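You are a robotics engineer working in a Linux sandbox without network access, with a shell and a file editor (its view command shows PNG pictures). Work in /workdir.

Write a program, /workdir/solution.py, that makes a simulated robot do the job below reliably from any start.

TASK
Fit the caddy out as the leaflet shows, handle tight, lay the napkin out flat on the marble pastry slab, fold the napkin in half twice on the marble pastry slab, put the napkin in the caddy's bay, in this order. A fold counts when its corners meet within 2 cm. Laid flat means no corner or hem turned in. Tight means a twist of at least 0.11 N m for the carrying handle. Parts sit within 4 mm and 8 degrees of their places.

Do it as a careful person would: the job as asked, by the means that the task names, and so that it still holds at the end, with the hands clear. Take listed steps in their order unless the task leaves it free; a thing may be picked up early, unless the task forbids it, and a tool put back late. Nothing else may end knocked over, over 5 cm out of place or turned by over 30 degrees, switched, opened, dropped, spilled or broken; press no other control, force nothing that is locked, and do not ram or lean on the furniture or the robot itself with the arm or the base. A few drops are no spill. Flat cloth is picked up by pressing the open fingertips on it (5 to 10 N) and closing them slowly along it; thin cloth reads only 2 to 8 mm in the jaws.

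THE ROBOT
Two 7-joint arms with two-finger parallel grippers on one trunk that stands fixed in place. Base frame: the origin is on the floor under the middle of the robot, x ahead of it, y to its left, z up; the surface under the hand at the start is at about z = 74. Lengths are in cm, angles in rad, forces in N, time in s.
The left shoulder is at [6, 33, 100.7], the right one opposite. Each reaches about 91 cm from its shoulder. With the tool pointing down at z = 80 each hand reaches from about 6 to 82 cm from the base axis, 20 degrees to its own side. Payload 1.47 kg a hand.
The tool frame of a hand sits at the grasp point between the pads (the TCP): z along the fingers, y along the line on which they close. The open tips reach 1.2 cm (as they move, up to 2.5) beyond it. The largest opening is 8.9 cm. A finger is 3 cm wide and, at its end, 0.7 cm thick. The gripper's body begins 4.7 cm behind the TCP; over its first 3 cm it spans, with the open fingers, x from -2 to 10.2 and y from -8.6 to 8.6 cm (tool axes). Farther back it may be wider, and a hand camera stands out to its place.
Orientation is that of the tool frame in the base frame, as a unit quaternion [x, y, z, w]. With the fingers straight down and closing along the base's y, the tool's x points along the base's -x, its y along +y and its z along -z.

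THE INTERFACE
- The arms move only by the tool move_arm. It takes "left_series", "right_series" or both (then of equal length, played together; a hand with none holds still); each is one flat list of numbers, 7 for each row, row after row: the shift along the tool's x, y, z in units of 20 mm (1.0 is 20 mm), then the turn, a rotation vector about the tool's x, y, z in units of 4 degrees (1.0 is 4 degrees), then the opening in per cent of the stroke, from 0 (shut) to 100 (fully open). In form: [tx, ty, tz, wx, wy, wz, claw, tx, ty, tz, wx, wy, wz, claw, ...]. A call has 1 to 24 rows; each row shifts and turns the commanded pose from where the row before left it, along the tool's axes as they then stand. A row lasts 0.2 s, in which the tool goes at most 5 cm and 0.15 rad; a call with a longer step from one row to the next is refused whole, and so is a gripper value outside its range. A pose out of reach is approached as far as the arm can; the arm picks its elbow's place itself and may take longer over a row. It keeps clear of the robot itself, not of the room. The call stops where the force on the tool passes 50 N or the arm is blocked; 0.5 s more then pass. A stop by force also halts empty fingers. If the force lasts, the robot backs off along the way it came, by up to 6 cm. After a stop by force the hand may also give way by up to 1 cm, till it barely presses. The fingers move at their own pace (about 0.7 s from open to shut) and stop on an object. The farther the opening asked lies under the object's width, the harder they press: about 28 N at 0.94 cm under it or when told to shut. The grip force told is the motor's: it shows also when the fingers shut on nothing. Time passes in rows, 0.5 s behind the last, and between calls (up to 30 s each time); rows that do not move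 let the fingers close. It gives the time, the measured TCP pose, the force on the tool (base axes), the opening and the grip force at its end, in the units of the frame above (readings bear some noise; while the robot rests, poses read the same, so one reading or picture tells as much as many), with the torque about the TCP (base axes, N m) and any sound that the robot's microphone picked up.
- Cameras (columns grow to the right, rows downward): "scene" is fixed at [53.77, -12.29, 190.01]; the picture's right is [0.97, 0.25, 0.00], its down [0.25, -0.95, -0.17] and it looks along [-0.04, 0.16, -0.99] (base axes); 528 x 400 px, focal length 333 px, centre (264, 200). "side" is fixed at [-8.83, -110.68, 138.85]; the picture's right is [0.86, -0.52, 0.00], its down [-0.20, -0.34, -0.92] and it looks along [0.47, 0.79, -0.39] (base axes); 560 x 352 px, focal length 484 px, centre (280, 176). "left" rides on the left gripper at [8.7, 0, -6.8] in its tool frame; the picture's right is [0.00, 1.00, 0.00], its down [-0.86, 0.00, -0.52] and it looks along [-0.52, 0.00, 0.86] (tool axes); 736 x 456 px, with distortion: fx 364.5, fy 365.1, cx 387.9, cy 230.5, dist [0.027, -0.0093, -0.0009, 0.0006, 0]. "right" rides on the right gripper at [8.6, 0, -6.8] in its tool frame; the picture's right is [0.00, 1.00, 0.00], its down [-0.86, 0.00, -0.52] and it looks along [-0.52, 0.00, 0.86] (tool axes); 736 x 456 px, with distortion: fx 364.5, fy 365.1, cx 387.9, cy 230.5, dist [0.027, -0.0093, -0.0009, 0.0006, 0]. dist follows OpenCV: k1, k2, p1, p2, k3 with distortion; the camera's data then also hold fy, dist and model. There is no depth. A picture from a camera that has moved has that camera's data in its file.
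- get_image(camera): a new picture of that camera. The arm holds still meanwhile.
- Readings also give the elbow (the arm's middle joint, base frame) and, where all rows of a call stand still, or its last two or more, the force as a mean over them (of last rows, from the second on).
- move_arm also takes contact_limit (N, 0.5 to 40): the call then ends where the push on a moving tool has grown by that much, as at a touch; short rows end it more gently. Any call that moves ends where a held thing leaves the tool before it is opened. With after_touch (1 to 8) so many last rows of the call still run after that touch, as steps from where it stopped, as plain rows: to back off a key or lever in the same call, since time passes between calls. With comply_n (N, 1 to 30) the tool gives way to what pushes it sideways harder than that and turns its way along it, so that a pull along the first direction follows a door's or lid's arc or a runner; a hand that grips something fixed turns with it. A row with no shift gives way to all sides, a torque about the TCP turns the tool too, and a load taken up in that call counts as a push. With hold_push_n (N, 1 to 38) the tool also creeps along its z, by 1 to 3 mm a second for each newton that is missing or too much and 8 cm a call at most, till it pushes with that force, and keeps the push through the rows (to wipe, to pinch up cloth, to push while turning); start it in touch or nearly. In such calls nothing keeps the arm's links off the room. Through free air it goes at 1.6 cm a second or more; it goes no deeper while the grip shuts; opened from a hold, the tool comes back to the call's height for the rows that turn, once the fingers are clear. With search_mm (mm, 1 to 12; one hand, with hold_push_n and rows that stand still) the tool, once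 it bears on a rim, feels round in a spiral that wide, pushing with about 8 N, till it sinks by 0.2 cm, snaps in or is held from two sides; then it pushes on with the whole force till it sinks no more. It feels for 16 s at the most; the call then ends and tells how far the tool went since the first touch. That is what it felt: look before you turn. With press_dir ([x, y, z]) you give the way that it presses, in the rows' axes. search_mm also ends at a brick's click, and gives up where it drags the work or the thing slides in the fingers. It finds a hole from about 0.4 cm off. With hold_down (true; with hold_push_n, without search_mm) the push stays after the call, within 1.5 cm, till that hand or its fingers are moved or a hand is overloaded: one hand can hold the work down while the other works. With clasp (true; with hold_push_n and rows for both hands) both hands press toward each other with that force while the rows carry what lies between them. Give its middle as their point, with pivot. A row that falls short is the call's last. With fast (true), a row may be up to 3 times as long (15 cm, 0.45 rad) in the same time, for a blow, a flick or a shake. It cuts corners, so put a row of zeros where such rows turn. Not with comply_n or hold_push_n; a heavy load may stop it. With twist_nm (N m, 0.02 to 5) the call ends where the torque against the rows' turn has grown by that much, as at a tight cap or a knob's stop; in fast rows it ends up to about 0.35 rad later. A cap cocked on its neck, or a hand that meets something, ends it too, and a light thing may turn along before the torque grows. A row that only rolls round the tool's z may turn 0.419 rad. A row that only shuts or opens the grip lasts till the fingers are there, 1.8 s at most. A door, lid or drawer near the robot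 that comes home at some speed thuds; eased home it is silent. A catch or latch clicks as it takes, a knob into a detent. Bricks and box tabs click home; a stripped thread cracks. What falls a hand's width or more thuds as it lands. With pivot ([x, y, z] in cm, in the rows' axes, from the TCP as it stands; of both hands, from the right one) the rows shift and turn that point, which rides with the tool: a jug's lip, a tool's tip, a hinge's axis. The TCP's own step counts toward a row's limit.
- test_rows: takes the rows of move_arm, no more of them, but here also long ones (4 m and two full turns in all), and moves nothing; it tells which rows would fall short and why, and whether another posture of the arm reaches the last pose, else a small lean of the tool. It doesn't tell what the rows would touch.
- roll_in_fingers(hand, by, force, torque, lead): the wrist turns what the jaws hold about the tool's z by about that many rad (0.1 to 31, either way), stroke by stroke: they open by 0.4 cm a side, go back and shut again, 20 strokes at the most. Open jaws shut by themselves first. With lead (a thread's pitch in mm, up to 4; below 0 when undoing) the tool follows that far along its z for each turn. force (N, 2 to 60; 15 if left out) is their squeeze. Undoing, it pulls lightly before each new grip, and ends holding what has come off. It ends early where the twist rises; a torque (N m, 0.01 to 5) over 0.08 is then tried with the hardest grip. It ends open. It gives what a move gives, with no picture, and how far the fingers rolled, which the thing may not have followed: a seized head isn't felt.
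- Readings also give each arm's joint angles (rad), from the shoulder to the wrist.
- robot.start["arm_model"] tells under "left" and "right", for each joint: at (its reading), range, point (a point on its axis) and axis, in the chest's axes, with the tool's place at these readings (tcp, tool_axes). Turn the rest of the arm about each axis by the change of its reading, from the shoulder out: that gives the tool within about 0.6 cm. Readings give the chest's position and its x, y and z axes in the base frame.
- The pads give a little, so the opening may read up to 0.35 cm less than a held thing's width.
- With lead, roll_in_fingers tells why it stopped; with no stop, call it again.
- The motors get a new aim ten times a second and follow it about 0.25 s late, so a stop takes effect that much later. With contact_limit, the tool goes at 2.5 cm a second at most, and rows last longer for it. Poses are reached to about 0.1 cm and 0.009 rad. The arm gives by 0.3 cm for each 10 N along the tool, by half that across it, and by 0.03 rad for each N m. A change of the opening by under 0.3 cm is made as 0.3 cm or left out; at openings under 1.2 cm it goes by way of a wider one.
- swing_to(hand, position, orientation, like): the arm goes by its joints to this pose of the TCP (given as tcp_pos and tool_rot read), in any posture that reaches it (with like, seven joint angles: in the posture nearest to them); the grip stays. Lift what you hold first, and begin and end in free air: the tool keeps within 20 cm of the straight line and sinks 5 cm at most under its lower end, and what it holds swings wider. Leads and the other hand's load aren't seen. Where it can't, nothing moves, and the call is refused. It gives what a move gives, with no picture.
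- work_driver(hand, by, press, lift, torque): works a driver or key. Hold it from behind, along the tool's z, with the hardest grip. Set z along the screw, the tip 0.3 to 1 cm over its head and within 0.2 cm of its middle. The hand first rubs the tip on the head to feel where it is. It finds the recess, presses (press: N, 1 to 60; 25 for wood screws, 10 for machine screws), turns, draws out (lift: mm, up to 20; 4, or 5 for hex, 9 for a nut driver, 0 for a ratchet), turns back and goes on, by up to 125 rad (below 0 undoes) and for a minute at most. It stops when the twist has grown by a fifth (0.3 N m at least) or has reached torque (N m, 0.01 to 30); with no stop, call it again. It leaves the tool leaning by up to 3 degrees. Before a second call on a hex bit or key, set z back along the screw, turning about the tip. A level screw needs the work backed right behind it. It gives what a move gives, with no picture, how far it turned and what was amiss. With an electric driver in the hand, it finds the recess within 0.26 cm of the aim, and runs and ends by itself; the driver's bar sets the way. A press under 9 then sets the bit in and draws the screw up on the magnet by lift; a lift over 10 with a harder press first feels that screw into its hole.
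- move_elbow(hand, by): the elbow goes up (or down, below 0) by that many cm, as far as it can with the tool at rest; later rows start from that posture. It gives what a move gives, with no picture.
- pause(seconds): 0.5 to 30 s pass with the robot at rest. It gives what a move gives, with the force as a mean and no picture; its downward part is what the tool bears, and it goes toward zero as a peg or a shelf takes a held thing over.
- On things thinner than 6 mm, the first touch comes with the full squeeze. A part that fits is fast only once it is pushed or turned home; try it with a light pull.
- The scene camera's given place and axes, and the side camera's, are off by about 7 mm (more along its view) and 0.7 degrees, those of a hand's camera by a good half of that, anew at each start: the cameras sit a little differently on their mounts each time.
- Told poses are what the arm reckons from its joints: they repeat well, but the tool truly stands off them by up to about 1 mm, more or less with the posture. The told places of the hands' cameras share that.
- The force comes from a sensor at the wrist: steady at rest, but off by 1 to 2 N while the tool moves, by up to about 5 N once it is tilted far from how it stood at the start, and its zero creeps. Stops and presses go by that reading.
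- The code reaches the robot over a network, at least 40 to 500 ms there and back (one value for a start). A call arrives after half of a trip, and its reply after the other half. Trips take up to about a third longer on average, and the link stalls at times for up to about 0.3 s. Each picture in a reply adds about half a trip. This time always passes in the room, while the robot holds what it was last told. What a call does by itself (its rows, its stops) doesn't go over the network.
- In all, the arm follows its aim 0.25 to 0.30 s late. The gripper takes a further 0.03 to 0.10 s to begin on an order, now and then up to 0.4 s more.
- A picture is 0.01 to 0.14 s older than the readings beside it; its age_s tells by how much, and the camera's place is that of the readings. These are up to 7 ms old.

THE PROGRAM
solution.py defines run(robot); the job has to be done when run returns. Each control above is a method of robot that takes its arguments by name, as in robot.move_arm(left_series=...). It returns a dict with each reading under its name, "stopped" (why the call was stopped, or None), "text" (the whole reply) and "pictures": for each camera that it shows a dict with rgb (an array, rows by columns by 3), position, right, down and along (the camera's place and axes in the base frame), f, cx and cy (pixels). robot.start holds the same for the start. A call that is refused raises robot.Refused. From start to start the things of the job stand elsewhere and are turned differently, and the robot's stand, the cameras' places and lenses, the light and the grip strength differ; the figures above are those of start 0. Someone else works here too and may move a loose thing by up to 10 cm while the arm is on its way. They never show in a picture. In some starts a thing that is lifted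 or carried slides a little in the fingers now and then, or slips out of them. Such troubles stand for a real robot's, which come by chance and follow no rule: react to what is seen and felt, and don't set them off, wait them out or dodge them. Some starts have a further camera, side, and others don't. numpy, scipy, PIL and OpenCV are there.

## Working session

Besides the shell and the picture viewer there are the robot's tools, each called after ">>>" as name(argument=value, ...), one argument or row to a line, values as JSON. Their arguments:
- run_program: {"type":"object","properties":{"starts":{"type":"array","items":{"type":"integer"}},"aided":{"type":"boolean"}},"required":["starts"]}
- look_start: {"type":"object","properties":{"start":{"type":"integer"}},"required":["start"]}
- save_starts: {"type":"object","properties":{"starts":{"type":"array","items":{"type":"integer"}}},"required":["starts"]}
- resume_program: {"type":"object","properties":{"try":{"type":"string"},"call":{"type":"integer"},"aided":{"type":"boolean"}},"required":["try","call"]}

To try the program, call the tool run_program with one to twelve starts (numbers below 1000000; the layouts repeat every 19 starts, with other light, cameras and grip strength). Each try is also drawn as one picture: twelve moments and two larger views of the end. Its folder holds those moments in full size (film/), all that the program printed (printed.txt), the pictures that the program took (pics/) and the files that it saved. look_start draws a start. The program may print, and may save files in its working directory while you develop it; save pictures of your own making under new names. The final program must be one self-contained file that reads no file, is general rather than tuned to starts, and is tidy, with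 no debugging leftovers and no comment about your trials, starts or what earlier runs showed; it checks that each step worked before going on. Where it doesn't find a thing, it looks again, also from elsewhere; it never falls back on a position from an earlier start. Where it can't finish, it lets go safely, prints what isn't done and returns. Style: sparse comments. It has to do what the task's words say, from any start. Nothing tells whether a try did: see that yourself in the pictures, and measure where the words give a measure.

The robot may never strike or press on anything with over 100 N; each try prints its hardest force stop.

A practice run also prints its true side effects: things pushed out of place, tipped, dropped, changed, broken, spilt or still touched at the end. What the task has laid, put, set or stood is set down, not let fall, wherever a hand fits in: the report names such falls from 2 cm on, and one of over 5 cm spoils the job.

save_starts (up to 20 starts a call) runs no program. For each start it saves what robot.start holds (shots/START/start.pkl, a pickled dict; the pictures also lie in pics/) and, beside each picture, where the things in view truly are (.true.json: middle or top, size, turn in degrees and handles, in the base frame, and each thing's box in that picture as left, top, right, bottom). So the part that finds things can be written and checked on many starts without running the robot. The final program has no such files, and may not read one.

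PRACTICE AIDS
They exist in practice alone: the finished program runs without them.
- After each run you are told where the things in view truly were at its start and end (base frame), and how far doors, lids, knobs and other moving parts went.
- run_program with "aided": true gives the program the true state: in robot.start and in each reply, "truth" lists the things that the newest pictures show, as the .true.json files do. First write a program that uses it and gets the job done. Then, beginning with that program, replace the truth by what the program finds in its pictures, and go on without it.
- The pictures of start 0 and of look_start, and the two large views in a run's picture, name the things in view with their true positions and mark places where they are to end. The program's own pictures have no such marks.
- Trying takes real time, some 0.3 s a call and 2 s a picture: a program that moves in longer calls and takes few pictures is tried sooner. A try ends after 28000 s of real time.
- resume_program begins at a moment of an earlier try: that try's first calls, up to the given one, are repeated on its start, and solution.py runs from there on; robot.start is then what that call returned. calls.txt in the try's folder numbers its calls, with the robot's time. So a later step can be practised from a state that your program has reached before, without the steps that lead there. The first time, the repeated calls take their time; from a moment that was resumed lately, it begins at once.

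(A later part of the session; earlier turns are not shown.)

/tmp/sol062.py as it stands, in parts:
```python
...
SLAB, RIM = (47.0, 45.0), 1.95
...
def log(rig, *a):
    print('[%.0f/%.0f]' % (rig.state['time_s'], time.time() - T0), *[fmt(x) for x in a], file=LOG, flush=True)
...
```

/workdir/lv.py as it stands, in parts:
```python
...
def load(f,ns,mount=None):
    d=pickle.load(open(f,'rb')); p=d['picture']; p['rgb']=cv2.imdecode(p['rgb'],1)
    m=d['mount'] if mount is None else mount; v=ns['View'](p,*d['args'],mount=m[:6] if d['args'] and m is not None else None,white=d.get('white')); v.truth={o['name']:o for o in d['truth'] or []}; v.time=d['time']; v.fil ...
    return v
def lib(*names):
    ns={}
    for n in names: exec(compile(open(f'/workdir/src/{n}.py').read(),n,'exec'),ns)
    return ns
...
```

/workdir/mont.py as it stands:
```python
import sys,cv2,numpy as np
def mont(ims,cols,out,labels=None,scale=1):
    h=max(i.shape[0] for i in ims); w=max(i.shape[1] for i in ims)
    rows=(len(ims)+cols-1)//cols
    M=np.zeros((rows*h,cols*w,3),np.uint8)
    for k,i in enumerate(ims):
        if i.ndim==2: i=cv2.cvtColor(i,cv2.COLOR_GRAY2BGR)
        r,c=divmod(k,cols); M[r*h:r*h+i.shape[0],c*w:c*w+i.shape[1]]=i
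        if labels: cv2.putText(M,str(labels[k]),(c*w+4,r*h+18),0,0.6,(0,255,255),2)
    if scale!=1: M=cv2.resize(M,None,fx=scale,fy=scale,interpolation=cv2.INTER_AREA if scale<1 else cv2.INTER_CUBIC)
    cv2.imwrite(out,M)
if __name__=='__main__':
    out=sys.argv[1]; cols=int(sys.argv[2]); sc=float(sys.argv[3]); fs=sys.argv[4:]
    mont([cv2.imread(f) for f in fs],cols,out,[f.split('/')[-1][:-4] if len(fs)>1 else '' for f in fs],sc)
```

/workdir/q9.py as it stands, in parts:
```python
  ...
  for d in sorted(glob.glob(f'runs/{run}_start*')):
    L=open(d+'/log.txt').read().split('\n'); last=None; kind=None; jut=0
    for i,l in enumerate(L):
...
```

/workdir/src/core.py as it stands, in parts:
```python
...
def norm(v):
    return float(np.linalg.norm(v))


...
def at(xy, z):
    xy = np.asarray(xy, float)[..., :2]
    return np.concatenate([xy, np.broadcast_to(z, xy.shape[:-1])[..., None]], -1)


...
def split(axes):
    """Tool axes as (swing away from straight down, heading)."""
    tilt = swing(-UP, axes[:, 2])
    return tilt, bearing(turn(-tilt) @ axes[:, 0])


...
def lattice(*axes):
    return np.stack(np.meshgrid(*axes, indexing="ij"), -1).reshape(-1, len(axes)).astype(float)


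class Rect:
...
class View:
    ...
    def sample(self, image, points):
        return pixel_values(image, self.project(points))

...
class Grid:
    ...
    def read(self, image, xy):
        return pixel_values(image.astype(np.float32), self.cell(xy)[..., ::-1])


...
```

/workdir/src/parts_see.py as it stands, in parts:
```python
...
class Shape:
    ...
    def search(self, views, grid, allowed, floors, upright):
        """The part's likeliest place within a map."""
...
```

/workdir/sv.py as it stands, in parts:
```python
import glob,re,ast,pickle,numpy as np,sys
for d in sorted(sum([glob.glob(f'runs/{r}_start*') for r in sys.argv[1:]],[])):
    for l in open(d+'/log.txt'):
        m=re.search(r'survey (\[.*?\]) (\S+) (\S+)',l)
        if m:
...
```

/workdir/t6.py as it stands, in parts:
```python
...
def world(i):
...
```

```bash
cd /workdir; for r in 062 063 064; do grep -H "GAP [0-9]* 1 " runs/${r}_start*/log.txt | sed 's/runs\///; s/\/log.txt//' | awk '$5>1.45' | sed -E 's/([0-9]\.[0-9]{2})[0-9]+/\1/g' | cut -c1-230; done; cat g1.py; grep -B3 -A6 "out of reach" runs/064_start101/log.txt | cut -c1-330 | head -70
```

```text
062_start63:[326/802] GAP 18 1 1.66 1.19 m 0.93 doubt 0.0 seen [[-0.6, 0.5], [0.1, 0.4], [0.3, -0.3]] q [[0.1, 0.9, 1.9], [0.6, 0.0, 0.6]]
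062_start67:[376/803] GAP 21 1 2.43 0.94 m 0.91 doubt 0.0 seen [[-0.4, -0.4], [0.3, 0.2], [-0.3, -0.1]] q [[1.3, -0.3, 1.9], [-0.5, -0.0, 0.3]]
063_start76:[1098/2642] GAP 66 1 3.67 6.07 m 0.89 doubt 0.01 seen [[-0.2, 1.6], [0.0, 1.5], [5.0, -1.1]] q [[-0.4, 1.5, 0.7], [2.8, -0.1, 0.1]]
063_start77:[857/2043] GAP 70 1 2.1 1.53 m 0.93 doubt 0.0 seen [[1.1, -0.6], [0.3, 0.4], [-0.3, -0.1]] q [[1.4, -0.4, 1.4], [-0.4, -0.0, 0.4]]
063_start77:[857/2043] GAP 70 1 2.39 0.75 m 0.93 doubt 0.0 seen [[-0.3, 0.3], [0.1, 0.3], [-0.4, 0.9]] q [[-0.3, 0.4, 0.3], [1.8, 1.5, 0.0]]
063_start77:[874/2078] GAP 72 1 2.35 1.5 m 0.94 doubt 0.0 seen [[1.1, -0.3], [0.3, 0.3], [-0.3, 0.2]] q [[1.6, -0.2, 1.5], [-0.4, 0.1, 0.3]]
063_start77:[874/2078] GAP 72 1 2.39 0.67 m 0.94 doubt 0.0 seen [[-0.3, 0.3], [0.0, 0.2], [-0.3, 0.7]] q [[-0.3, 0.2, 0.3], [1.8, 1.3, 0.0]]
063_start78:[1230/2493] GAP 106 1 1.8 1.13 m 0.95 doubt 0.0 seen [[-0.8, 0.6], [0.2, -0.0], [-0.2, -0.3]] q [[-0.6, 1.1, 0.8], [0.1, -0.4, 0.1]]
063_start78:[1230/2493] GAP 106 1 1.89 1.9 m 0.93 doubt 0.0 seen [[1.2, -0.3], [0.6, 0.9], [-0.3, 0.8]] q [[0.5, 1.1, 1.3], [1.1, -0.5, 0.5]]
063_start78:[1246/2528] GAP 107 1 1.85 1.75 m 0.93 doubt 0.0 seen [[1.0, -0.3], [0.9, 0.6], [-0.2, 0.9]] q [[0.4, 1.0, 1.2], [1.0, -0.5, 0.5]]
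063_start78:[1246/2528] GAP 107 1 1.8 1.2 m 0.94 doubt 0.0 seen [[-0.9, 0.7], [0.2, 0.0], [-0.3, -0.4]] q [[-0.7, 1.1, 0.8], [0.0, -0.4, 0.1]]
063_start79:[706/1680] GAP 51 1 1.64 2.0 m 0.92 doubt 0.0 seen [[-0.5, 0.3], [-0.1, 0.3], [1.2, -0.8]] q [[-0.2, 0.4, 1.3], [0.4, -0.7, 0.1]]
063_start79:[724/1720] GAP 53 1 1.54 1.87 m 0.93 doubt 0.0 seen [[-0.3, -0.0], [0.2, 0.2], [1.5, -0.6]] q [[0.0, 0.1, 1.1], [0.7, -0.9, 0.1]]
063_start80:[776/1702] GAP 59 1 3.28 3.52 m 0.87 doubt 1.23 seen [[3.1, -0.0], [1.2, 1.2], [1.4, 1.0]] q [[1.6, 2.8, 0.1], [3.3, 0.1, 0.1]]
063_start80:[776/1702] GAP 59 1 2.68 2.52 m 0.92 doubt 1.23 seen [[-0.3, 1.1], [0.4, 0.3], [0.3, -0.1]] q [[1.0, 1.6, 2.2], [-0.1, -0.3, 0.6]]
063_start80:[804/1762] GAP 60 1 3.34 3.46 m 0.87 doubt 1.23 seen [[3.1, 0.0], [1.3, 1.3], [1.5, 1.0]] q [[3.2, 0.2, 0.4], [1.4, 2.9, 0.1]]
063_start80:[804/1762] GAP 60 1 2.84 2.53 m 0.92 doubt 1.23 seen [[-0.4, 1.1], [0.3, 0.2], [0.1, -0.1]] q [[0.8, 1.5, 2.1], [-0.3, -0.3, 0.3]]
063_start81:[652/1490] GAP 48 1 2.35 0.95 m 0.87 doubt 0.0 seen [[0.2, -0.3], [0.3, 0.0], [0.3, 0.7]] q [[0.2, -0.3, 0.7], [1.7, 1.4, 0.1]]
063_start85:[1583/3480] GAP 99 1 2.56 1.12 m 0.79 doubt 0.0 seen [[-0.5, 0.1], [0.2, 0.2], [0.2, -0.2]] q [[1.3, 1.7, 0.2], [0.1, -0.4, 0.1]]
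063_start93:[1036/2134] GAP 98 1 1.5 1.48 m 0.83 doubt 0.0 seen [[-0.1, 0.5], [0.1, -0.0], [1.1, -0.2]] q [[0.1, 1.3, 0.7], [0.0, -0.1, 0.2]]
063_start94:[796/1663] GAP 66 1 2.97 2.25 m 0.93 doubt 0.72 seen [[-0.0, -0.3], [0.3, 0.3], [-1.2, -0.1]] q [[-0.1, 0.1, 0.7], [2.8, 0.4, 0.3]]
063_start94:[824/1735] GAP 67 1 3.65 2.1 m 0.94 doubt 0.72 seen [[-0.3, -0.2], [0.2, 0.2], [-0.1, -1.2]] q [[-0.4, 0.1, 0.6], [3.2, 0.2, 0.3]]
064_start101:[359/904] GAP 22 1 2.12 1.52 m 0.89 doubt 0.0 seen [[-1.2, -0.2], [-0.1, 0.2], [0.3, 0.0]] q [[0.8, -0.5, 0.1], [-1.2, 0.2, 0.1]]
064_start101:[395/984] GAP 27 1 2.02 1.6 m 0.89 doubt 0.0 seen [[-1.3, -0.2], [0.1, 0.1], [0.3, 0.1]] q [[0.6, -0.6, 0.1], [-1.3, 0.1, 0.1]]
064_start104:[529/1440] GAP 26 1 2.1 0.76 m 0.94 doubt 0.0 seen [[-0.0, 0.1], [-0.0, 0.2], [0.5, -0.4]] q [[0.5, 1.9, 0.2], [-0.4, 0.0, 0.1]]
064_start104:[563/1517] GAP 32 1 1.64 7.29 m 0.61 doubt 0.0 seen [[-0.2, 0.5], [-0.1, 0.0], [4.6, 3.6]] q [[-0.0, 1.4, 0.7], [-0.3, -0.1, 0.1]]
064_start104:[572/1531] GAP 34 1 1.89 7.14 m 0.93 doubt 0.0 seen [[-0.4, 2.0], [0.7, 0.4], [2.9, -4.0]] q [[0.3, 0.2, 0.1], [-0.5, 1.8, 0.1]]
064_start110:[356/933] GAP 22 1 1.66 1.6 m 0.97 doubt 0.0 seen [[1.4, 0.1], [0.3, 0.4], [-0.2, -0.2]] q [[1.6, 0.1, 0.8], [0.1, 0.1, 0.1]]
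064_start110:[364/947] GAP 24 1 2.04 2.27 m 0.97 doubt 0.0 seen [[1.9, -0.2], [0.3, 0.4], [-0.4, 0.2]] q [[1.7, -0.4, 0.4], [-0.3, -0.1, 0.1]]
064_start110:[405/1065] GAP 27 1 1.63 1.6 m 0.95 doubt 0.0 seen [[1.3, -0.1], [0.3, 0.3], [-0.2, -0.3]] q [[1.5, -0.1, 0.7], [-0.0, 0.1, 0.1]]
064_start110:[413/1079] GAP 29 1 2.22 2.24 m 0.97 doubt 0.0 seen [[1.9, -0.2], [0.5, 0.1], [-0.4, 0.2]] q [[1.7, -0.5, 0.3], [-0.5, -0.3, 0.1]]
064_start99:[714/2110] GAP 41 1 2.71 3.38 m 0.79 doubt 0.0 seen [[-0.4, 0.6], [0.4, 0.9], [2.6, 0.8]] q [[1.8, -0.6, 0.4], [-0.5, 0.6, 0.1]]
# close-up crops of corners: g1.py RUN stage
from lv import *
import itertools
ns=lib('core','survey','cloth_see'); globals().update(ns)
def items(run,stage=None):
    for d in sorted(glob.glob(f'runs/{run}_start*')):
        for f in sorted(glob.glob(d+'/gap_*.pkl')):
            g=pickle.load(open(f,'rb')); g['dir']=d; g['name']=d.split('start')[1]+'#%d'%g['n1']
            if stage and len(g['spines'])!=stage or g['n1']-g['n0']!=2: continue
            c=g['corners']; i=g['index']; g['place']=c[i]; R=np.array([unit(c[(i+1)%4]-c[i]),unit(c[i-1]-c[i])]); g['R']=R
            q=g['q']; q=q[np.argsort(np.linalg.norm(q[:,:2]-c[i],axis=1))[:2*len(g['spines'])]]; g['qq']=q
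            g['gap']=max(norm(a-b) for a,b in itertools.combinations(q,2))
            yield g
def views(g): return [load(glob.glob(g['dir']+'/view_%03d_*.pkl'%k)[0],ns) for k in (g['n1']-1,g['n1'])]
def crop(v,g,z,lo=-2.5,hi=9,W=225):
    t=np.linspace(lo,hi,W); P=at(g['place']+lattice(t,t)@g['R'],z); im=np.ascontiguousarray(v.sample(v.rgb,P).reshape(W,W,3)[:,:,::-1])
    for q in g['qq']:
        p=v.origin+(q-v.origin)*(z-v.origin[2])/(q[2]-v.origin[2]); l=(np.linalg.solve(g['R'].T,p[:2]-g['place'])-lo)/(hi-lo)*(W-1)
        cv2.circle(im,(int(l[1]),int(l[0])),2,(0,0,255),-1)
    return im
if __name__=='__main__':
    G=sorted(items(sys.argv[1],int(sys.argv[2])),key=lambda g:-g['gap']); a,b=map(int,sys.argv[3:5]); ims=[];L=[]
    for g in G[a:b]:
        for k,v in enumerate(views(g)): ims.append(crop(v,g,g['floor']+0.3)); L.append(g['name']+' %.1f/%.1f'%(g['gap'],g['est']) if k==0 else 'z'+','.join('%.1f'%(z-g['floor']) for z in g['qq'][:,2]))
    print(len(G)); mont(ims,8,'/tmp/a.png',L)
[133/403] LAY hem [37.57, -15.33] 170 28.6 sense 1 ['right', 'left'] to [-13.0, 0.49] -180 lean [0.02, 0.02] [0.0, 0.0] best [30, 'hem'] tag [3.4, 4.0, True, 0.02] q1 [0.9, 0.2] cpu 1.84 tests [1]
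[151/434] widths [0.24, 0.2]
[153/441] widths [0.24, 0.2]
[157/457]   ! left hand out of reach, approached as far as the arm can: row 11 (row 11: joint 1 at its end (1 is at the shoulder); short by 2.6 cm and 0.035 rad) [3.1, -1.0, -1.5, 1.0, -1.2, 1.6, -0.6] [-0.4, 0.5, 0.6, 1.1, -0.3, 1.6, 1.7]
   HALTED ('a pose is out of reach',)
[158/462]   ! left hand out of reach, approached as far as the arm can: row 1 (row 1: joint 1 at its end (1 is at the shoulder); short by 2.4 cm and 0.035 rad) [3.1, -1.0, -1.6, 1.0, -1.2, 1.6, -0.6] [-0.3, 0.6, 0.6, 1.0, -0.3, 1.6, 1.7]
   HALTED ('a pose is out of reach',)
[161/470]   ! left hand out of reach, approached as far as the arm can: row 1 (row 1: joint 1 at its end (1 is at the shoulder); short by 2.2 cm and 0.052 rad) [3.1, -1.0, -1.6, 1.0, -1.2, 1.6, -0.6] [-0.4, 0.5, 0.6, 1.1, -0.3, 1.6, 1.7]
   HALTED ('a pose is out of reach',)
[165/493] widths [0.24, 0.2]
[169/504] LAY stroke [35.99, -19.02] -180 28.6 sense 1 ['right', 'left'] to [-8.6, 0.49] -180 lean [0.03, 0.02] [0.03, 0.02] best [0, 'stroke'] tag [7.8, 8.1, True, -0.02] q1 [2.8, -0.4] cpu 0.06 tests [1]
[190/545] LOOK 13 open 0.95 top 75.7 gaps [32.4, 32.7, 33.0, 33.0, 45.8, 46.9] z [0.1, 0.3, 0.1, 0.1] area 0.97 size [32.76, 31.97] edges [32.56, 31.35, 32.99, 32.05] dents [0.5, 1.1, 1.5, 0.5, 0.4, 0.4, 0.1, 1.5, 1.1, 0.2, 0.1, 0.3] cut 0 hems [[32, 2.0], [25, 1.0], [26, 0.5], [32, 1.5], [33, 2.0]]
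[190/545] STAGE 0 0 []
[190/546] LAY stroke [56.35, -12.85] 0 0.0 sense 1 ['right'] to [11.76, 6.67] 0 lean [0.01] [0.01] best [0, 'stroke'] tag [4.8, 6.26, True, -0.02] q1 [1.3, 0.1] cpu 0.02 tests [1]
[202/572] LAY stroke [34.43, -11.7] 179 0.0 sense 1 ['right'] to [-10.16, 7.82] 179 lean [0.03] [0.03] best [0, 'stroke'] tag [4.8, 6.26, True, -0.02] q1 [1.3, 0.2] cpu 0.02 tests [1]
--
[468/1242] LAY hem [30.16, -19.29] -177 28.59 sense 1 ['right', 'left'] to [-13.0, 0.49] -180 lean [0.02, 0.02] [0.0, 0.0] best [23, 'hem'] tag [3.4, 4.0, True, 0.02] q1 [1.1, 0.3] cpu 0.41 tests [1]
[485/1280] widths [0.4, 0.28]
[487/1289] widths [0.2, 0.24]
[491/1308]   ! left hand out of reach, approached as far as the arm can: row 11 (row 11: joint 1 at its end (1 is at the shoulder); short by 1.4 cm and 0.017 rad) [3.1, -1.0, -1.6, 1.1, -1.2, 1.6, -0.5] [-0.4, 0.5, 0.7, 1.2, -0.3, 1.6, 1.7]
   HALTED ('a pose is out of reach',)
[492/1313]   ! left hand out of reach, approached as far as the arm can: row 1 (row 1: joint 1 at its end (1 is at the shoulder); short by 2.4 cm and 0.017 rad) [3.1, -1.0, -1.6, 1.0, -1.2, 1.6, -0.5] [-0.4, 0.6, 0.6, 1.0, -0.3, 1.7, 1.7]
   HALTED ('a pose is out of reach',)
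[495/1324]   ! left hand out of reach, approached as far as the arm can: row 1 (row 1: joint 1 at its end (1 is at the shoulder); short by 2.1 cm and 0.017 rad) [3.1, -1.0, -1.6, 1.0, -1.2, 1.6, -0.5] [-0.4, 0.5, 0.7, 1.1, -0.3, 1.6, 1.7]
   HALTED ('a pose is out of reach',)
[499/1342] widths [0.2, 0.24]
[503/1355] LAY stroke [35.99, -19.02] -180 28.59 sense 1 ['right', 'left'] to [-8.6, 0.49] -180 lean [0.03, 0.02] [0.03, 0.02] best [0, 'stroke'] tag [7.8, 8.1, True, -0.02] q1 [2.8, -0.4] cpu 0.07 tests [1]
[529/1409] LOOK 33 open 0.78 top 75.8 gaps [20.5, 21.9, 32.7, 33.3, 37.9, 40.6] z [0.1, 0.4, 0.1, 0.1] area 0.8 size [26.42, 32.72] edges [26.28, 33.08, 26.42, 32.39] dents [0.2, 0.4, 0.2, 0.4, 6.7, 6.6, 0.2, 0.3, 0.4, 0.3, 6.6, 6.7] cut 0 hems [[24, 1.0], [27, 1.0], [33, 2.0]]
[529/1409] STAGE 0 1 []
[529/1415] LAY hem [49.76, -18.32] 4 28.6 sense -1 ['left', 'right'] to [-13.0, 0.49] -180 lean [0.03, 0.03] [0.0, 0.0] best [34, 'hem'] tag [3.4, 4.0, True, 0.02] q1 [1.3, 0.3] cpu 0.17 tests [1]
[544/1446] widths [0.24, 0.24]
[546/1457] widths [0.24, 0.24]
[549/1469]   ! left hand out of reach, approached as far as the arm can: row 8 (row 8: joint 1 at its end (1 is at the shoulder); short by 1.8 cm and 0.017 rad) [3.1, -1.0, -1.6, 1.1, -1.1, 1.6, 2.7] [0.2, 0.3, -0.2, 1.3, 0.1, 1.5, -1.6]
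   HALTED ('a pose is out of reach',)
[550/1473]   ! left hand out of reach, approached as far as the arm can: row 1 (row 1: joint 1 at its end (1 is at the shoulder); short by 2.8 cm and 0.035 rad) [3.1, -1.0, -1.6, 1.1, -1.1, 1.7, 2.7] [0.1, 0.4, -0.2, 1.2, 0.1, 1.5, -1.6]
   HALTED ('a pose is out of reach',)
[551/1477]   ! left hand out of reach, approached as far as the arm can: row 1 (row 1: joint 1 at its end (1 is at the shoulder); short by 1.8 cm and 0.035 rad) [3.1, -1.0, -1.6, 1.1, -1.1, 1.6, 2.7] [0.1, 0.4, -0.2, 1.2, 0.1, 1.6, -1.6]
   HALTED ('a pose is out of reach',)
[552/1480]   ! left hand out of reach, approached as far as the arm can: row 1 (row 1: joint 1 at its end (1 is at the shoulder); short by 2.6 cm and 0.052 rad) [3.1, -1.0, -1.6, 1.1, -1.1, 1.6, 2.6] [0.1, 0.5, -0.2, 1.1, 0.1, 1.6, -1.6]
   HALTED ('a pose is out of reach',)
[553/1484]   ! left hand out of reach, approached as far as the arm can: row 1 (row 1: joint 1 at its end (1 is at the shoulder); short by 3.4 cm and 0.07 rad) [3.1, -1.0, -1.6, 1.1, -1.1, 1.6, 2.6] [0.1, 0.6, -0.2, 1.0, 0.1, 1.6, -1.6]
   HALTED ('a pose is out of reach',)
[553/1484] HALT a pose is out of reach
[581/1560] LOOK 35 open 0.27 top 78.9 gaps [3.3, 5.7, 31.1, 31.3, 32.0, 32.1] z [1.6, 3.5, 3.2, 0.1] area 0.26 size [9.19, 31.31] edges [8.73, 27.63, 11.09, 34.12] dents [0.5, 0.6, 3.6, 1.0, 23.6, 22.5, 0.1, 3.6, 0.6, 2.0, 22.5, 23.6] cut 0 hems [[16, 0.0]]
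[581/1560] STAGE 0 0 []
[581/1574] LAY chord [64.16, -17.91] 10 24.47 sense -1 ['left', 'right'] to [-14.2, 0.49] -180 lean [0.12, 0.01] [0.0, 0.0] best [11, 'part'] tag [4.6, 4.6, False, 0.0] q1 [1.5, 0.1] cpu 3.3 tests [1, 1, 1]
[608/1670] widths [0.36, 0.36]
[610/1683] widths [0.36, 0.32]
[614/1710] TAUT True 24.47 26.06 [[0.2, -1.9, -1.1], [-0.9, 1.9, -0.1]] [0.36, 0.32]
```

```bash
cd /workdir; grep -A14 "LAY fold" runs/064_start105/log.txt | cut -c1-360 | head -40; cat c13.py lv.py
```

```text
[373/1064] LAY fold [53.42, -54.56] -92 0.0 sense -1 ['right'] to [4.65, 3.74] 88 lean [1.2] [0.6] best [0, 'fold'] tag [1.5, 5.5, -0.36, 1.2] q1 [-0.3, 0.3] cpu 0.02 tests [1]
[378/1070]   ! right hand out of reach, approached as far as the arm can: row 15 (row 15: the arm is stretched; short by 2.4 cm and 0.0 rad) [-0.3, -0.6, -0.0, 2.4, -0.0, 1.2, 0.0] [-0.8, 1.6, -0.6, 0.4, 1.3, 2.2, -0.8]
   HALTED ('a pose is out of reach',)
[378/1070] HALT a pose is out of reach
[385/1084] LOOK 27 open 0.5 top 77.1 gaps [0.9, 1.1, 32.3, 32.6, 32.9, 33.1] z [0.1, 0.2, -0.5, -1.5] local [[-0.5, -16.2], [0.3, -16.5], [0.0, 16.1], [0.2, 16.6]] area 0.48 size [32.24, 16.26] edges [32.02, 16.01, 32.49, 16.42] dents [0.4, 0.7, 0.9, 0.3] cut 0 hems [[29, 0.0], [15, 0.5], [32, 0.5]]
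[385/1084] STAGE 1 2 -1.52
[385/1084] jut 1.95 -0.04
[385/1084] NO PLAN [[0, 'fold']]
[385/1085] LAY slide [53.55, -50.02] -2 0.0 sense 1 ['right'] to [-0.35, -20.8] 0 lean [0.01] [0.01] best [0, 'slide'] tag [2.0, 4.0, False, 0] q1 [-0.3, 0.3] cpu 0.02 tests [1, 1]
[405/1136] LOOK 29 open 0.48 top 77.1 gaps [0.8, 1.1, 30.4, 30.6, 30.7, 30.9] z [0.1, 0.2, -2.3, -3.3] local [[-2.3, -14.9], [-1.6, -15.3], [1.8, 15.3], [2.1, 14.9]] area 0.46 size [31.08, 16.2] edges [28.7, 16.19, 32.94, 16.64] dents [0.1, 0.7, 0.9, 0.7] cut 0 hems [[29, 0.0], [15, 0.5], [4, 1.0], [29, 1.5]]
[405/1136] STAGE 1 3 1.8
[405/1136] jut 2.82 -0.15
[405/1137] LAY slide [49.42, -50.97] -8 0.0 sense 1 ['right'] to [-1.17, -20.81] 0 lean [0.01] [0.01] best [0, 'slide'] tag [2.0, 4.0, False, 0] q1 [-0.3, 0.3] cpu 0.01 tests [1, 1]
[424/1179] LOOK 31 open 0.49 top 77.1 gaps [0.9, 1.1, 30.1, 30.4, 30.4, 30.7] z [0.1, 0.2, -2.5, -3.5] local [[-2.7, -14.7], [-1.9, -15.1], [2.2, 15.2], [2.4, 14.7]] area 0.45 size [31.14, 16.14] edges [28.39, 16.25, 32.93, 16.61] dents [0.2, 0.8, 0.9, 0.7] cut 0 hems [[29, 0.0], [15, 0.5], [8, 1.0], [29, 1.5]]
[424/1179] STAGE 1 4 2.11
# raw crops: c13.py RUN COLS start:k ...
from lv import *
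ns=lib('core'); globals().update(ns)
run=sys.argv[1]; N=int(sys.argv[2]); ims=[];lab=[]; W=1800//N; H=float(os.environ.get('CROP',21))
for a in sys.argv[3:]:
    s,ks=a.split(':')
    for k in ks.split(','):
        v=load(glob.glob(f'runs/{run}_start{s}/view_{int(k):03d}_*.pkl')[0],ns); n=v.truth['napkin']; q=np.array(n['own_corners'])
        g=Grid(n['centre'],H,2*H/W,74.2); im=np.ascontiguousarray(v.sample(v.rgb,g.points))
        im=top(im)
        for i,p in enumerate(q):
            c=g.cell(p); c=(int(im.shape[1]-1-c[1]),int(im.shape[0]-1-c[0])); cv2.circle(im,c,2,(0,0,255),-1); cv2.putText(im,'%d:%.1f'%(i,p[2]-74),(c[0]-18,c[1]-6),0,0.45,(255,0,0),1)
        ims.append(im[:W,:W]); lab.append(f"{s}#{k} {n['lies_open']} top{n['top_z']-74:.1f}")
mont(ims,N,'/tmp/a.png',lab)
import os,sys,pickle,glob,cv2,numpy as np
sys.path.insert(0,'/workdir/src')
from mont import mont
def load(f,ns,mount=None):
    d=pickle.load(open(f,'rb')); p=d['picture']; p['rgb']=cv2.imdecode(p['rgb'],1)
    m=d['mount'] if mount is None else mount; v=ns['View'](p,*d['args'],mount=m[:6] if d['args'] and m is not None else None,white=d.get('white')); v.truth={o['name']:o for o in d['truth'] or []}; v.time=d['time']; v.file=f; v.table=d['table']
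    return v
def lib(*names):
    ns={}
    for n in names: exec(compile(open(f'/workdir/src/{n}.py').read(),n,'exec'),ns)
    return ns
def top(im): return np.ascontiguousarray(im[::-1,::-1,::-1] if im.ndim==3 else im[::-1,::-1])
def draw_cloth(c,v=None,crop=26,tips=True):
    im=c.rgb.copy(); im[~c.seen]//=2; g=c.grid
    P=lambda xy:tuple(int(round(t)) for t in g.cell(xy)[::-1])
    for p in c.outline: im[P(p)[1],P(p)[0]]=(255,255,0)
    for ce,a in c.checks: cv2.circle(im,P(ce),3,(255,255,255),-1)
    for h in c.hems: cv2.line(im,P(h.ends[0]),P(h.ends[1]),(255,0,255),2); cv2.circle(im,P(h.ends[0]),5,(0,0,255),[1,2,-1][int(2*h.corner[0])]); cv2.circle(im,P(h.ends[1]),5,(0,0,255),[1,2,-1][int(2*h.corner[1])])
    if v is not None and 'napkin' in v.truth:
        for q in v.truth['napkin']['own_corners']: cv2.circle(im,P(q),3,(255,0,0),-1)
    x,y=P(c.centre); n=int(crop/g.step); im=cv2.copyMakeBorder(im,n,n,n,n,0)[y:y+2*n,x:x+2*n]
    im=top(im)
    if tips:
        for sc,p,o in c.tips()[:3]:
            q=P(p); q=(n-(q[0]-x),n-(q[1]-y)); cv2.putText(im,'%.1f'%sc,q,0,0.5,(255,0,0),2); cv2.circle(im,q,2,(255,0,0),-1)
    return im
```

```bash
cd /workdir; for r in 062 063 064; do grep -H -E "SEAM|HEM |RELEASED [0-9]+ half" runs/${r}_start*/log.txt | sed 's/runs\///; s/\/log.txt//' | sed -E 's/([0-9]\.[0-9]{2})[0-9]+/\1/g; s/\[[0-9]+\/[0-9]+\]//' | cut -c1-200; done | awk '{printf "%s%s", $0, ($2=="RELEASED"?"\n":" |")}' | sed -E 's/\|0[0-9]+_start[0-9]+:/|/g; s/, /,/g' | cut -c1-330
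```

```text
062_start60: SEAM [[1.94,-16.13],[1.18,16.8]] 0.58 | HEM 15 [40.35,-29.64] 180.01 [[1.8,-16.2,0.1],[1.5,16.9,0.1],[-12.6,-16.6,11.5],[-12.6,16.4,12.0]] | RELEASED 16 half 1 3.4 [[0.0,-16.4,0.1],[0.3,16.7,0.1],[-0.8,-16.6,0.1],[-0.4,16.3,0.8]]
062_start63: SEAM [[1.03,-15.57],[-0.12,17.54]] 0.48 | HEM 16 [34.33,-19.35] 179.97 [[0.5,-15.1,0.9],[0.0,17.6,0.1],[-12.7,-14.9,14.1],[-12.6,16.4,11.7]] | RELEASED 17 half 1 3.4 [[-0.4,-15.5,0.9],[0.4,17.2,0.1],[-0.1,-14.5,2.2],[-0.1,16.8,1.0]]
062_start65: SEAM [[1.66,-16.95],[1.75,15.79]] 0.25 | HEM 15 [40.17,-24.43] 180.01 [[1.1,-16.8,0.9],[1.6,16.1,0.4],[-12.6,-16.3,11.5],[-12.5,17.0,11.6]] | RELEASED 16 half 1 3.4 [[-0.6,-16.4,0.8],[-0.2,16.4,0.3],[-1.0,-16.2,0.8],[-1.3,17.1,0.2]]
062_start67: SEAM [[1.47,-18.07],[2.48,14.95]] 0.6 | HEM 19 [39.38,-31.58] 179.92 [[0.5,-17.9,1.1],[2.7,14.9,0.3],[-12.7,-15.8,13.5],[-12.6,15.5,13.4]] | RELEASED 20 half 1 3.4 [[-0.7,-17.1,1.0],[0.2,15.7,0.3],[-0.8,-16.5,2.1],[-1.7,15.9,1.7]]
062_start69: SEAM [[2.55,-16.77],[2.04,15.14]] 1.08 | HEM 17 [38.34,-14.44] 180.09 [[1.8,-16.2,1.6],[1.8,15.8,0.1],[-11.8,-14.5,10.6],[-12.6,16.5,11.7]] | RELEASED 18 half 1 3.4 [[0.2,-16.2,0.5],[-0.1,16.4,0.1],[-0.4,-15.5,0.5],[-1.2,17.0,0.6]]
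062_start69: SEAM [[1.32,-17.48],[2.31,15.79]] 0.68 | HEM 28 [54.84,-14.41] 0.09 [[1.3,-17.6,0.1],[1.1,15.6,1.2],[-12.7,-16.6,11.6],[-12.7,16.4,11.7]] | RELEASED 29 half 1 3.4 [[0.0,-17.2,0.1],[-0.5,16.1,0.5],[-1.1,-16.6,0.4],[-0.9,16.4,0.5]]
062_start75: SEAM [[1.78,-16.04],[1.93,16.86]] 0.37 | HEM 15 [52.78,-19.44] 0.07 [[1.9,-16.2,0.1],[2.0,16.8,0.1],[-12.7,-14.2,12.5],[-12.7,16.6,12.6]] | RELEASED 16 half 1 3.4 [[0.0,-16.4,0.1],[0.3,16.6,0.1],[0.1,-15.4,0.1],[-0.4,16.2,1.4]]
063_start76: SEAM [[1.89,-14.31],[-0.14,17.45]] 1.18 | HEM 48 [55.84,-21.42] 0.06 [[1.4,-13.8,0.1],[-0.5,17.0,0.1],[-12.6,-16.5,11.5],[-12.6,15.6,12.9]] | RELEASED 49 half 1 3.4 [[0.0,-16.4,0.1],[-0.4,16.4,0.1],[-1.8,-16.5,0.2],[-1.1,15.6,2.2]]
063_start76: SEAM [[0.68,-17.11],[0.88,15.89]] 0.9 | HEM 63 [39.34,-21.44] 180.06 [[-0.7,-16.1,0.1],[0.9,15.2,0.9],[-12.6,-16.4,11.5],[-12.6,17.0,11.8]] | RELEASED 64 half 1 3.4 [[-1.3,-16.1,0.1],[0.2,15.7,0.1],[-1.7,-16.4,1.8],[-0.3,17.0,2.0]]
063_start76: SEAM [[1.39,-14.41],[-0.35,18.41]] 0.42 | HEM 70 [39.34,-21.44] 180.06 [[1.3,-14.3,0.1],[-0.1,18.3,0.9],[-12.7,-16.4,11.7],[-12.7,14.6,14.0]] | RELEASED 71 half 1 3.4 [[0.2,-15.4,0.1],[0.4,17.4,0.8],[-0.5,-15.9,0.1],[-0.9,14.9,2.9]]
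063_start77: SEAM [[3.03,-16.07],[2.94,16.06]] 0.87 | HEM 68 [39.28,-26.49] 180.05 [[1.7,-15.2,0.1],[3.0,16.2,0.4],[-12.6,-17.0,12.3],[-12.5,16.9,13.3]] | RELEASED 69 half 1 3.4 [[-1.5,-15.2,0.0],[0.1,16.1,0.4],[-0.5,-16.7,1.2],[-1.8,16.4,1.7]]
063_start78: SEAM [[1.37,-18.27],[3.23,14.48]] 0.86 | HEM 104 [34.32,-21.52] 180.0 [[1.2,-18.2,0.1],[2.0,14.1,1.4],[-12.8,-14.1,14.5],[-12.7,16.6,12.9]] | RELEASED 105 half 1 3.4 [[-0.2,-17.3,0.1],[-1.1,15.1,1.4],[-0.9,-14.7,2.5],[-1.5,16.8,0.5]]
063_start79: SEAM [[2.07,-15.47],[0.01,17.77]] 0.4 | HEM 49 [40.17,-29.54] 179.99 [[0.9,-14.7,1.7],[0.9,17.7,0.1],[-12.5,-15.9,11.9],[-12.5,15.8,13.3]] | RELEASED 50 half 1 3.4 [[-0.5,-15.4,0.8],[0.9,17.1,0.1],[-0.4,-16.3,0.5],[0.9,16.1,1.0]]
063_start80: SEAM [[1.78,-13.71],[1.51,19.22]] 1.31 | HEM 57 [40.24,-31.53] 180.05 [[0.8,-12.9,0.1],[1.4,19.3,1.0],[-12.7,-15.9,11.6],[-12.6,14.5,14.0]] | RELEASED 58 half 1 3.4 [[-0.8,-14.3,0.1],[0.5,18.0,0.9],[-1.8,-15.9,0.6],[-0.9,15.9,2.5]]
063_start80: SEAM [[1.86,-15.12],[1.02,17.54]] 0.83 | HEM 65 [40.24,-31.53] 180.05 [[1.3,-14.5,1.8],[0.9,17.6,0.2],[-12.3,-16.1,11.7],[-12.6,16.7,11.6]] | RELEASED 66 half 1 3.4 [[-0.1,-15.7,1.1],[-0.2,17.0,0.1],[-1.2,-16.4,0.5],[-1.4,16.4,0.2]]
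063_start81: SEAM [[1.37,-16.77],[1.04,15.59]] 0.81 | HEM 46 [45.41,-19.49] 179.92 [[1.5,-16.6,0.8],[-0.2,15.3,0.1],[-12.7,-16.1,11.8],[-12.8,15.3,13.4]] | RELEASED 47 half 1 3.4 [[0.4,-16.5,0.4],[-1.3,15.6,0.0],[-0.5,-15.9,0.3],[-0.7,16.7,2.5]]
063_start83: SEAM [[1.6,-15.77],[1.23,16.75]] 0.84 | HEM 65 [39.26,-24.46] 180.07 [[1.3,-15.5,0.1],[1.3,16.7,0.2],[-12.6,-16.2,11.5],[-12.5,16.5,12.5]] | RELEASED 66 half 1 3.4 [[-0.1,-16.0,0.1],[0.1,16.5,0.2],[-1.8,-16.1,0.2],[-0.6,16.4,1.1]]
063_start85: SEAM [[0.64,-17.08],[1.8,15.82]] 0.34 | HEM 97 [38.28,-26.51] 180.04 [[1.1,-17.2,0.1],[2.1,15.6,0.1],[-12.7,-15.7,11.5],[-12.6,16.2,12.3]] | RELEASED 98 half 1 3.4 [[0.4,-16.9,0.1],[0.4,16.0,0.2],[-1.0,-15.2,0.2],[-0.6,16.2,1.4]]
063_start89: SEAM [[1.13,-16.31],[1.8,15.94]] 0.74 | HEM 54 [34.2,-19.31] 179.99 [[1.5,-16.6,0.1],[1.2,16.1,0.1],[-12.8,-16.3,11.6],[-12.6,16.7,11.9]] | RELEASED 55 half 1 3.4 [[0.4,-16.5,0.1],[-0.4,16.3,0.1],[-1.0,-16.4,0.2],[-1.3,16.7,0.5]]
063_start93: SEAM [[1.29,-18.53],[2.62,14.89]] 0.56 | HEM 96 [54.91,-14.38] 0.06 [[1.5,-18.5,0.6],[2.6,14.8,0.2],[-12.7,-16.0,11.5],[-12.7,16.0,11.7]] | RELEASED 97 half 1 3.4 [[0.3,-17.6,0.4],[0.0,15.7,0.2],[-1.4,-16.2,0.2],[-1.6,14.2,2.2]]
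063_start94: SEAM [[0.58,-16.82],[2.26,16.63]] 1.14 | HEM 64 [40.41,-19.4] 180.06 [[-2.7,-16.3,0.2],[1.3,16.5,0.2],[-12.6,-16.6,12.7],[-12.5,15.7,13.2]] | RELEASED 65 half 1 3.4 [[-3.3,-16.4,0.2],[-1.1,16.5,0.1],[-1.5,-16.5,1.8],[-1.4,16.5,1.5]]
063_start94: SEAM [[2.32,-17.06],[2.3,15.76]] 0.92 | HEM 73 [40.41,-19.4] 180.06 [[1.4,-17.1,1.2],[1.5,15.8,1.0],[-12.6,-16.4,11.5],[-12.6,16.3,12.3]] | RELEASED 74 half 1 3.4 [[-0.3,-16.8,0.2],[-0.6,16.2,0.8],[-1.4,-16.4,0.2],[-0.8,16.4,2.2]]
064_start100: SEAM [[2.27,-17.01],[1.74,15.93]] 0.29 | HEM 17 [45.22,-19.46] 179.96 [[1.9,-16.8,0.8],[2.0,16.0,0.1],[-12.7,-16.7,11.6],[-12.3,15.6,11.5]] | RELEASED 19 half 1 3.4 [[0.2,-16.4,0.3],[0.4,16.6,0.1],[-0.8,-16.7,0.3],[0.3,15.7,0.2]]
064_start101: SEAM [[1.54,-15.31],[1.31,17.16]] 0.53 | HEM 17 [38.34,-19.52] 180.04 [[1.4,-15.7,0.1],[1.4,17.1,1.3],[-12.6,-16.4,11.6],[-12.5,16.4,11.7]] | RELEASED 19 half 1 3.4 [[0.0,-16.6,0.1],[0.6,16.3,0.6],[1.1,-16.1,0.1],[-0.4,16.8,0.4]]
064_start103: SEAM [[1.76,-17.0],[2.13,16.15]] 0.49 | HEM 20 [40.42,-24.48] 180.11 [[1.4,-16.8,0.2],[1.6,16.4,0.9],[-12.7,-16.7,11.6],[-12.6,16.5,11.6]] | RELEASED 22 half 1 3.4 [[-0.1,-16.5,0.1],[-0.2,16.9,0.1],[-0.6,-16.7,0.4],[-0.2,16.4,0.2]]
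064_start104: SEAM [[1.96,-15.91],[1.78,17.31]] 0.23 | HEM 21 [38.33,-26.47] 179.9 [[2.1,-15.9,0.1],[2.0,17.1,0.1],[-12.6,-14.8,13.2],[-12.6,16.4,12.9]] | RELEASED 23 half 1 3.4 [[0.2,-16.6,0.1],[0.5,16.6,0.1],[-0.6,-14.8,1.6],[-0.6,16.8,0.8]]
064_start105: SEAM [[1.17,-16.85],[1.65,16.07]] 0.48 | HEM 16 [63.94,-31.57] 0.24 [[1.5,-16.8,0.1],[1.9,16.4,0.1],[-12.7,-15.7,11.6],[-12.7,16.4,12.2]] | RELEASED 18 half 1 3.4 [[0.6,-16.4,0.1],[0.5,16.8,0.1],[-0.1,-15.4,0.3],[-1.5,16.5,1.6]]
064_start107: SEAM [[1.34,-16.35],[2.03,16.99]] 0.35 | HEM 17 [54.96,-14.38] 0.08 [[1.5,-16.5,0.1],[2.0,16.9,0.1],[-12.6,-15.8,12.6],[-12.7,15.5,11.4]] | RELEASED 19 half 1 3.4 [[0.3,-16.7,0.1],[0.4,16.7,0.1],[-0.1,-16.4,1.2],[-0.2,15.8,0.2]]
064_start109: SEAM [[1.87,-16.59],[1.98,16.41]] 0.29 | HEM 17 [38.34,-16.57] 179.95 [[2.2,-16.4,0.1],[1.8,16.5,0.2],[-12.5,-16.0,12.6],[-12.7,16.5,11.8]] | RELEASED 19 half 1 3.4 [[0.6,-16.3,0.1],[0.1,16.6,0.2],[-0.8,-16.5,0.4],[-0.8,16.4,0.2]]
064_start110: SEAM [[4.05,-16.34],[4.02,16.78]] 0.66 | HEM 17 [41.35,-26.39] 180.04 [[3.9,-16.1,0.1],[4.2,17.0,0.1],[-12.7,-16.1,13.1],[-12.6,16.7,13.1]] | RELEASED 19 half 1 3.4 [[0.1,-16.3,0.1],[0.3,16.8,0.1],[-1.5,-16.3,1.0],[-1.6,17.2,0.4]]
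064_start111: SEAM [[0.74,-16.66],[1.39,16.57]] 0.82 | HEM 17 [54.68,-29.41] 0.01 [[1.1,-16.2,0.1],[0.9,15.8,0.1],[-12.7,-14.6,11.6],[-12.7,16.3,11.5]] | RELEASED 19 half 1 3.4 [[0.5,-16.1,0.1],[-0.1,15.9,0.1],[-0.8,-15.4,0.3],[-0.6,16.4,0.9]]
064_start125: SEAM [[1.38,-17.45],[1.5,15.3]] 0.58 | HEM 19 [40.48,-29.55] 180.04 [[1.3,-17.6,0.1],[1.1,15.3,0.1],[-11.9,-14.8,10.4],[-12.6,16.3,11.6]] | RELEASED 21 half 1 3.4 [[1.0,-16.6,0.1],[-0.5,16.3,0.1],[0.1,-16.1,0.3],[-0.8,16.3,0.2]]
064_start96: SEAM [[1.83,-15.67],[2.06,16.55]] 0.78 | HEM 22 [59.82,-26.45] -0.06 [[1.4,-15.5,1.7],[2.0,16.8,0.7],[-12.5,-16.5,11.5],[-12.6,16.0,12.8]] | RELEASED 24 half 1 3.4 [[-0.2,-16.5,0.8],[0.3,16.4,0.7],[0.1,-16.4,0.6],[-0.8,16.5,0.2]]
064_start99: SEAM [[2.65,-16.42],[2.11,16.49]] 0.24 | HEM 15 [40.31,-31.68] 180.07 [[2.7,-16.5,0.1],[1.9,16.5,0.1],[-12.7,-15.0,11.5],[-12.6,15.8,14.2]] | RELEASED 17 half 1 3.4 [[0.3,-16.5,0.1],[0.1,16.5,0.1],[-0.7,-15.6,0.2],[0.3,16.6,0.4]]
064_start99: SEAM [[2.76,-17.62],[2.29,14.56]] 0.81 | HEM 36 [40.31,-31.68] 180.07 [[2.3,-17.4,0.1],[2.1,15.6,1.0],[-12.6,-15.6,11.4],[-12.5,15.4,11.1]] | RELEASED 38 half 1 3.4 [[-0.1,-15.9,0.2],[0.0,17.3,0.5],[-1.3,-15.5,0.3],[-1.6,16.3,0.7]]
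```

```bash
cd /workdir; cat > g2.py <<'E'
# crops of the trailing hem's corners
from lv import *
import re,ast,itertools
ns=lib('core','survey','cloth_see'); globals().update(ns)
def cases(runs):
    for r in runs:
        for d in sorted(glob.glob(f'runs/{r}_start*')):
            L=open(d+'/log.txt').read().split('\n')
            sv=[l for l in L if ' survey ' in l]
            m=re.search(r'survey (\[.*?\]) (\S+) (\S+)',sv[0]); slab=Rect(ast.literal_eval(m[1]),float(m[2]),SLAB)
            for i,l in enumerate(L):
                m=re.search(r'HEM (\d+) (\[.*?\]) (\S+) (\[\[.*\]\])',l)
                if m:
                    k=int(m[1]); seam=Rect(ast.literal_eval(m[2]),np.radians(float(m[3]))); q=np.array(ast.literal_eval(m[4]))[:2]
                    flaw=float(L[i-1].split()[-1])
                    yield dict(name=d[5:].replace('_start',':')+'#%d'%k,dir=d,k=k,seam=seam,q=q,flaw=flaw,slab=slab)
def vs(c): return [load(glob.glob(c['dir']+'/view_%03d_*.pkl'%k)[0],ns) for k in (c['k']-1,c['k'])]
if __name__=='__main__':
    ims=[];L=[];W=150
    for c in sorted(cases(['062','063','064']),key=lambda c:-c['flaw'])[int(sys.argv[1]):int(sys.argv[2])]:
        V=vs(c)
        for q in c['q']:
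            s=np.sign(q[1]); p=c['seam'].world(q[:2]); v=min(V,key=lambda v:norm(v.origin[:2]-p))
            t=np.linspace(-5,3,W); P=at(c['seam'].world(q[:2]+lattice(t,t)*(1,s)),74.1)
            im=np.ascontiguousarray(v.sample(v.rgb,P).reshape(W,W,3)[:,:,::-1]); cv2.circle(im,(int(5/8*W),)*2,2,(0,0,255),-1)
            ims.append(im); L.append((c['name'] if s<0 else 'F%.2f'%c['flaw'])+' z%.1f'%q[2])
    mont(ims,12,'/tmp/a.png',L)
E
python g2.py 0 30
```

```text
(no output)
```

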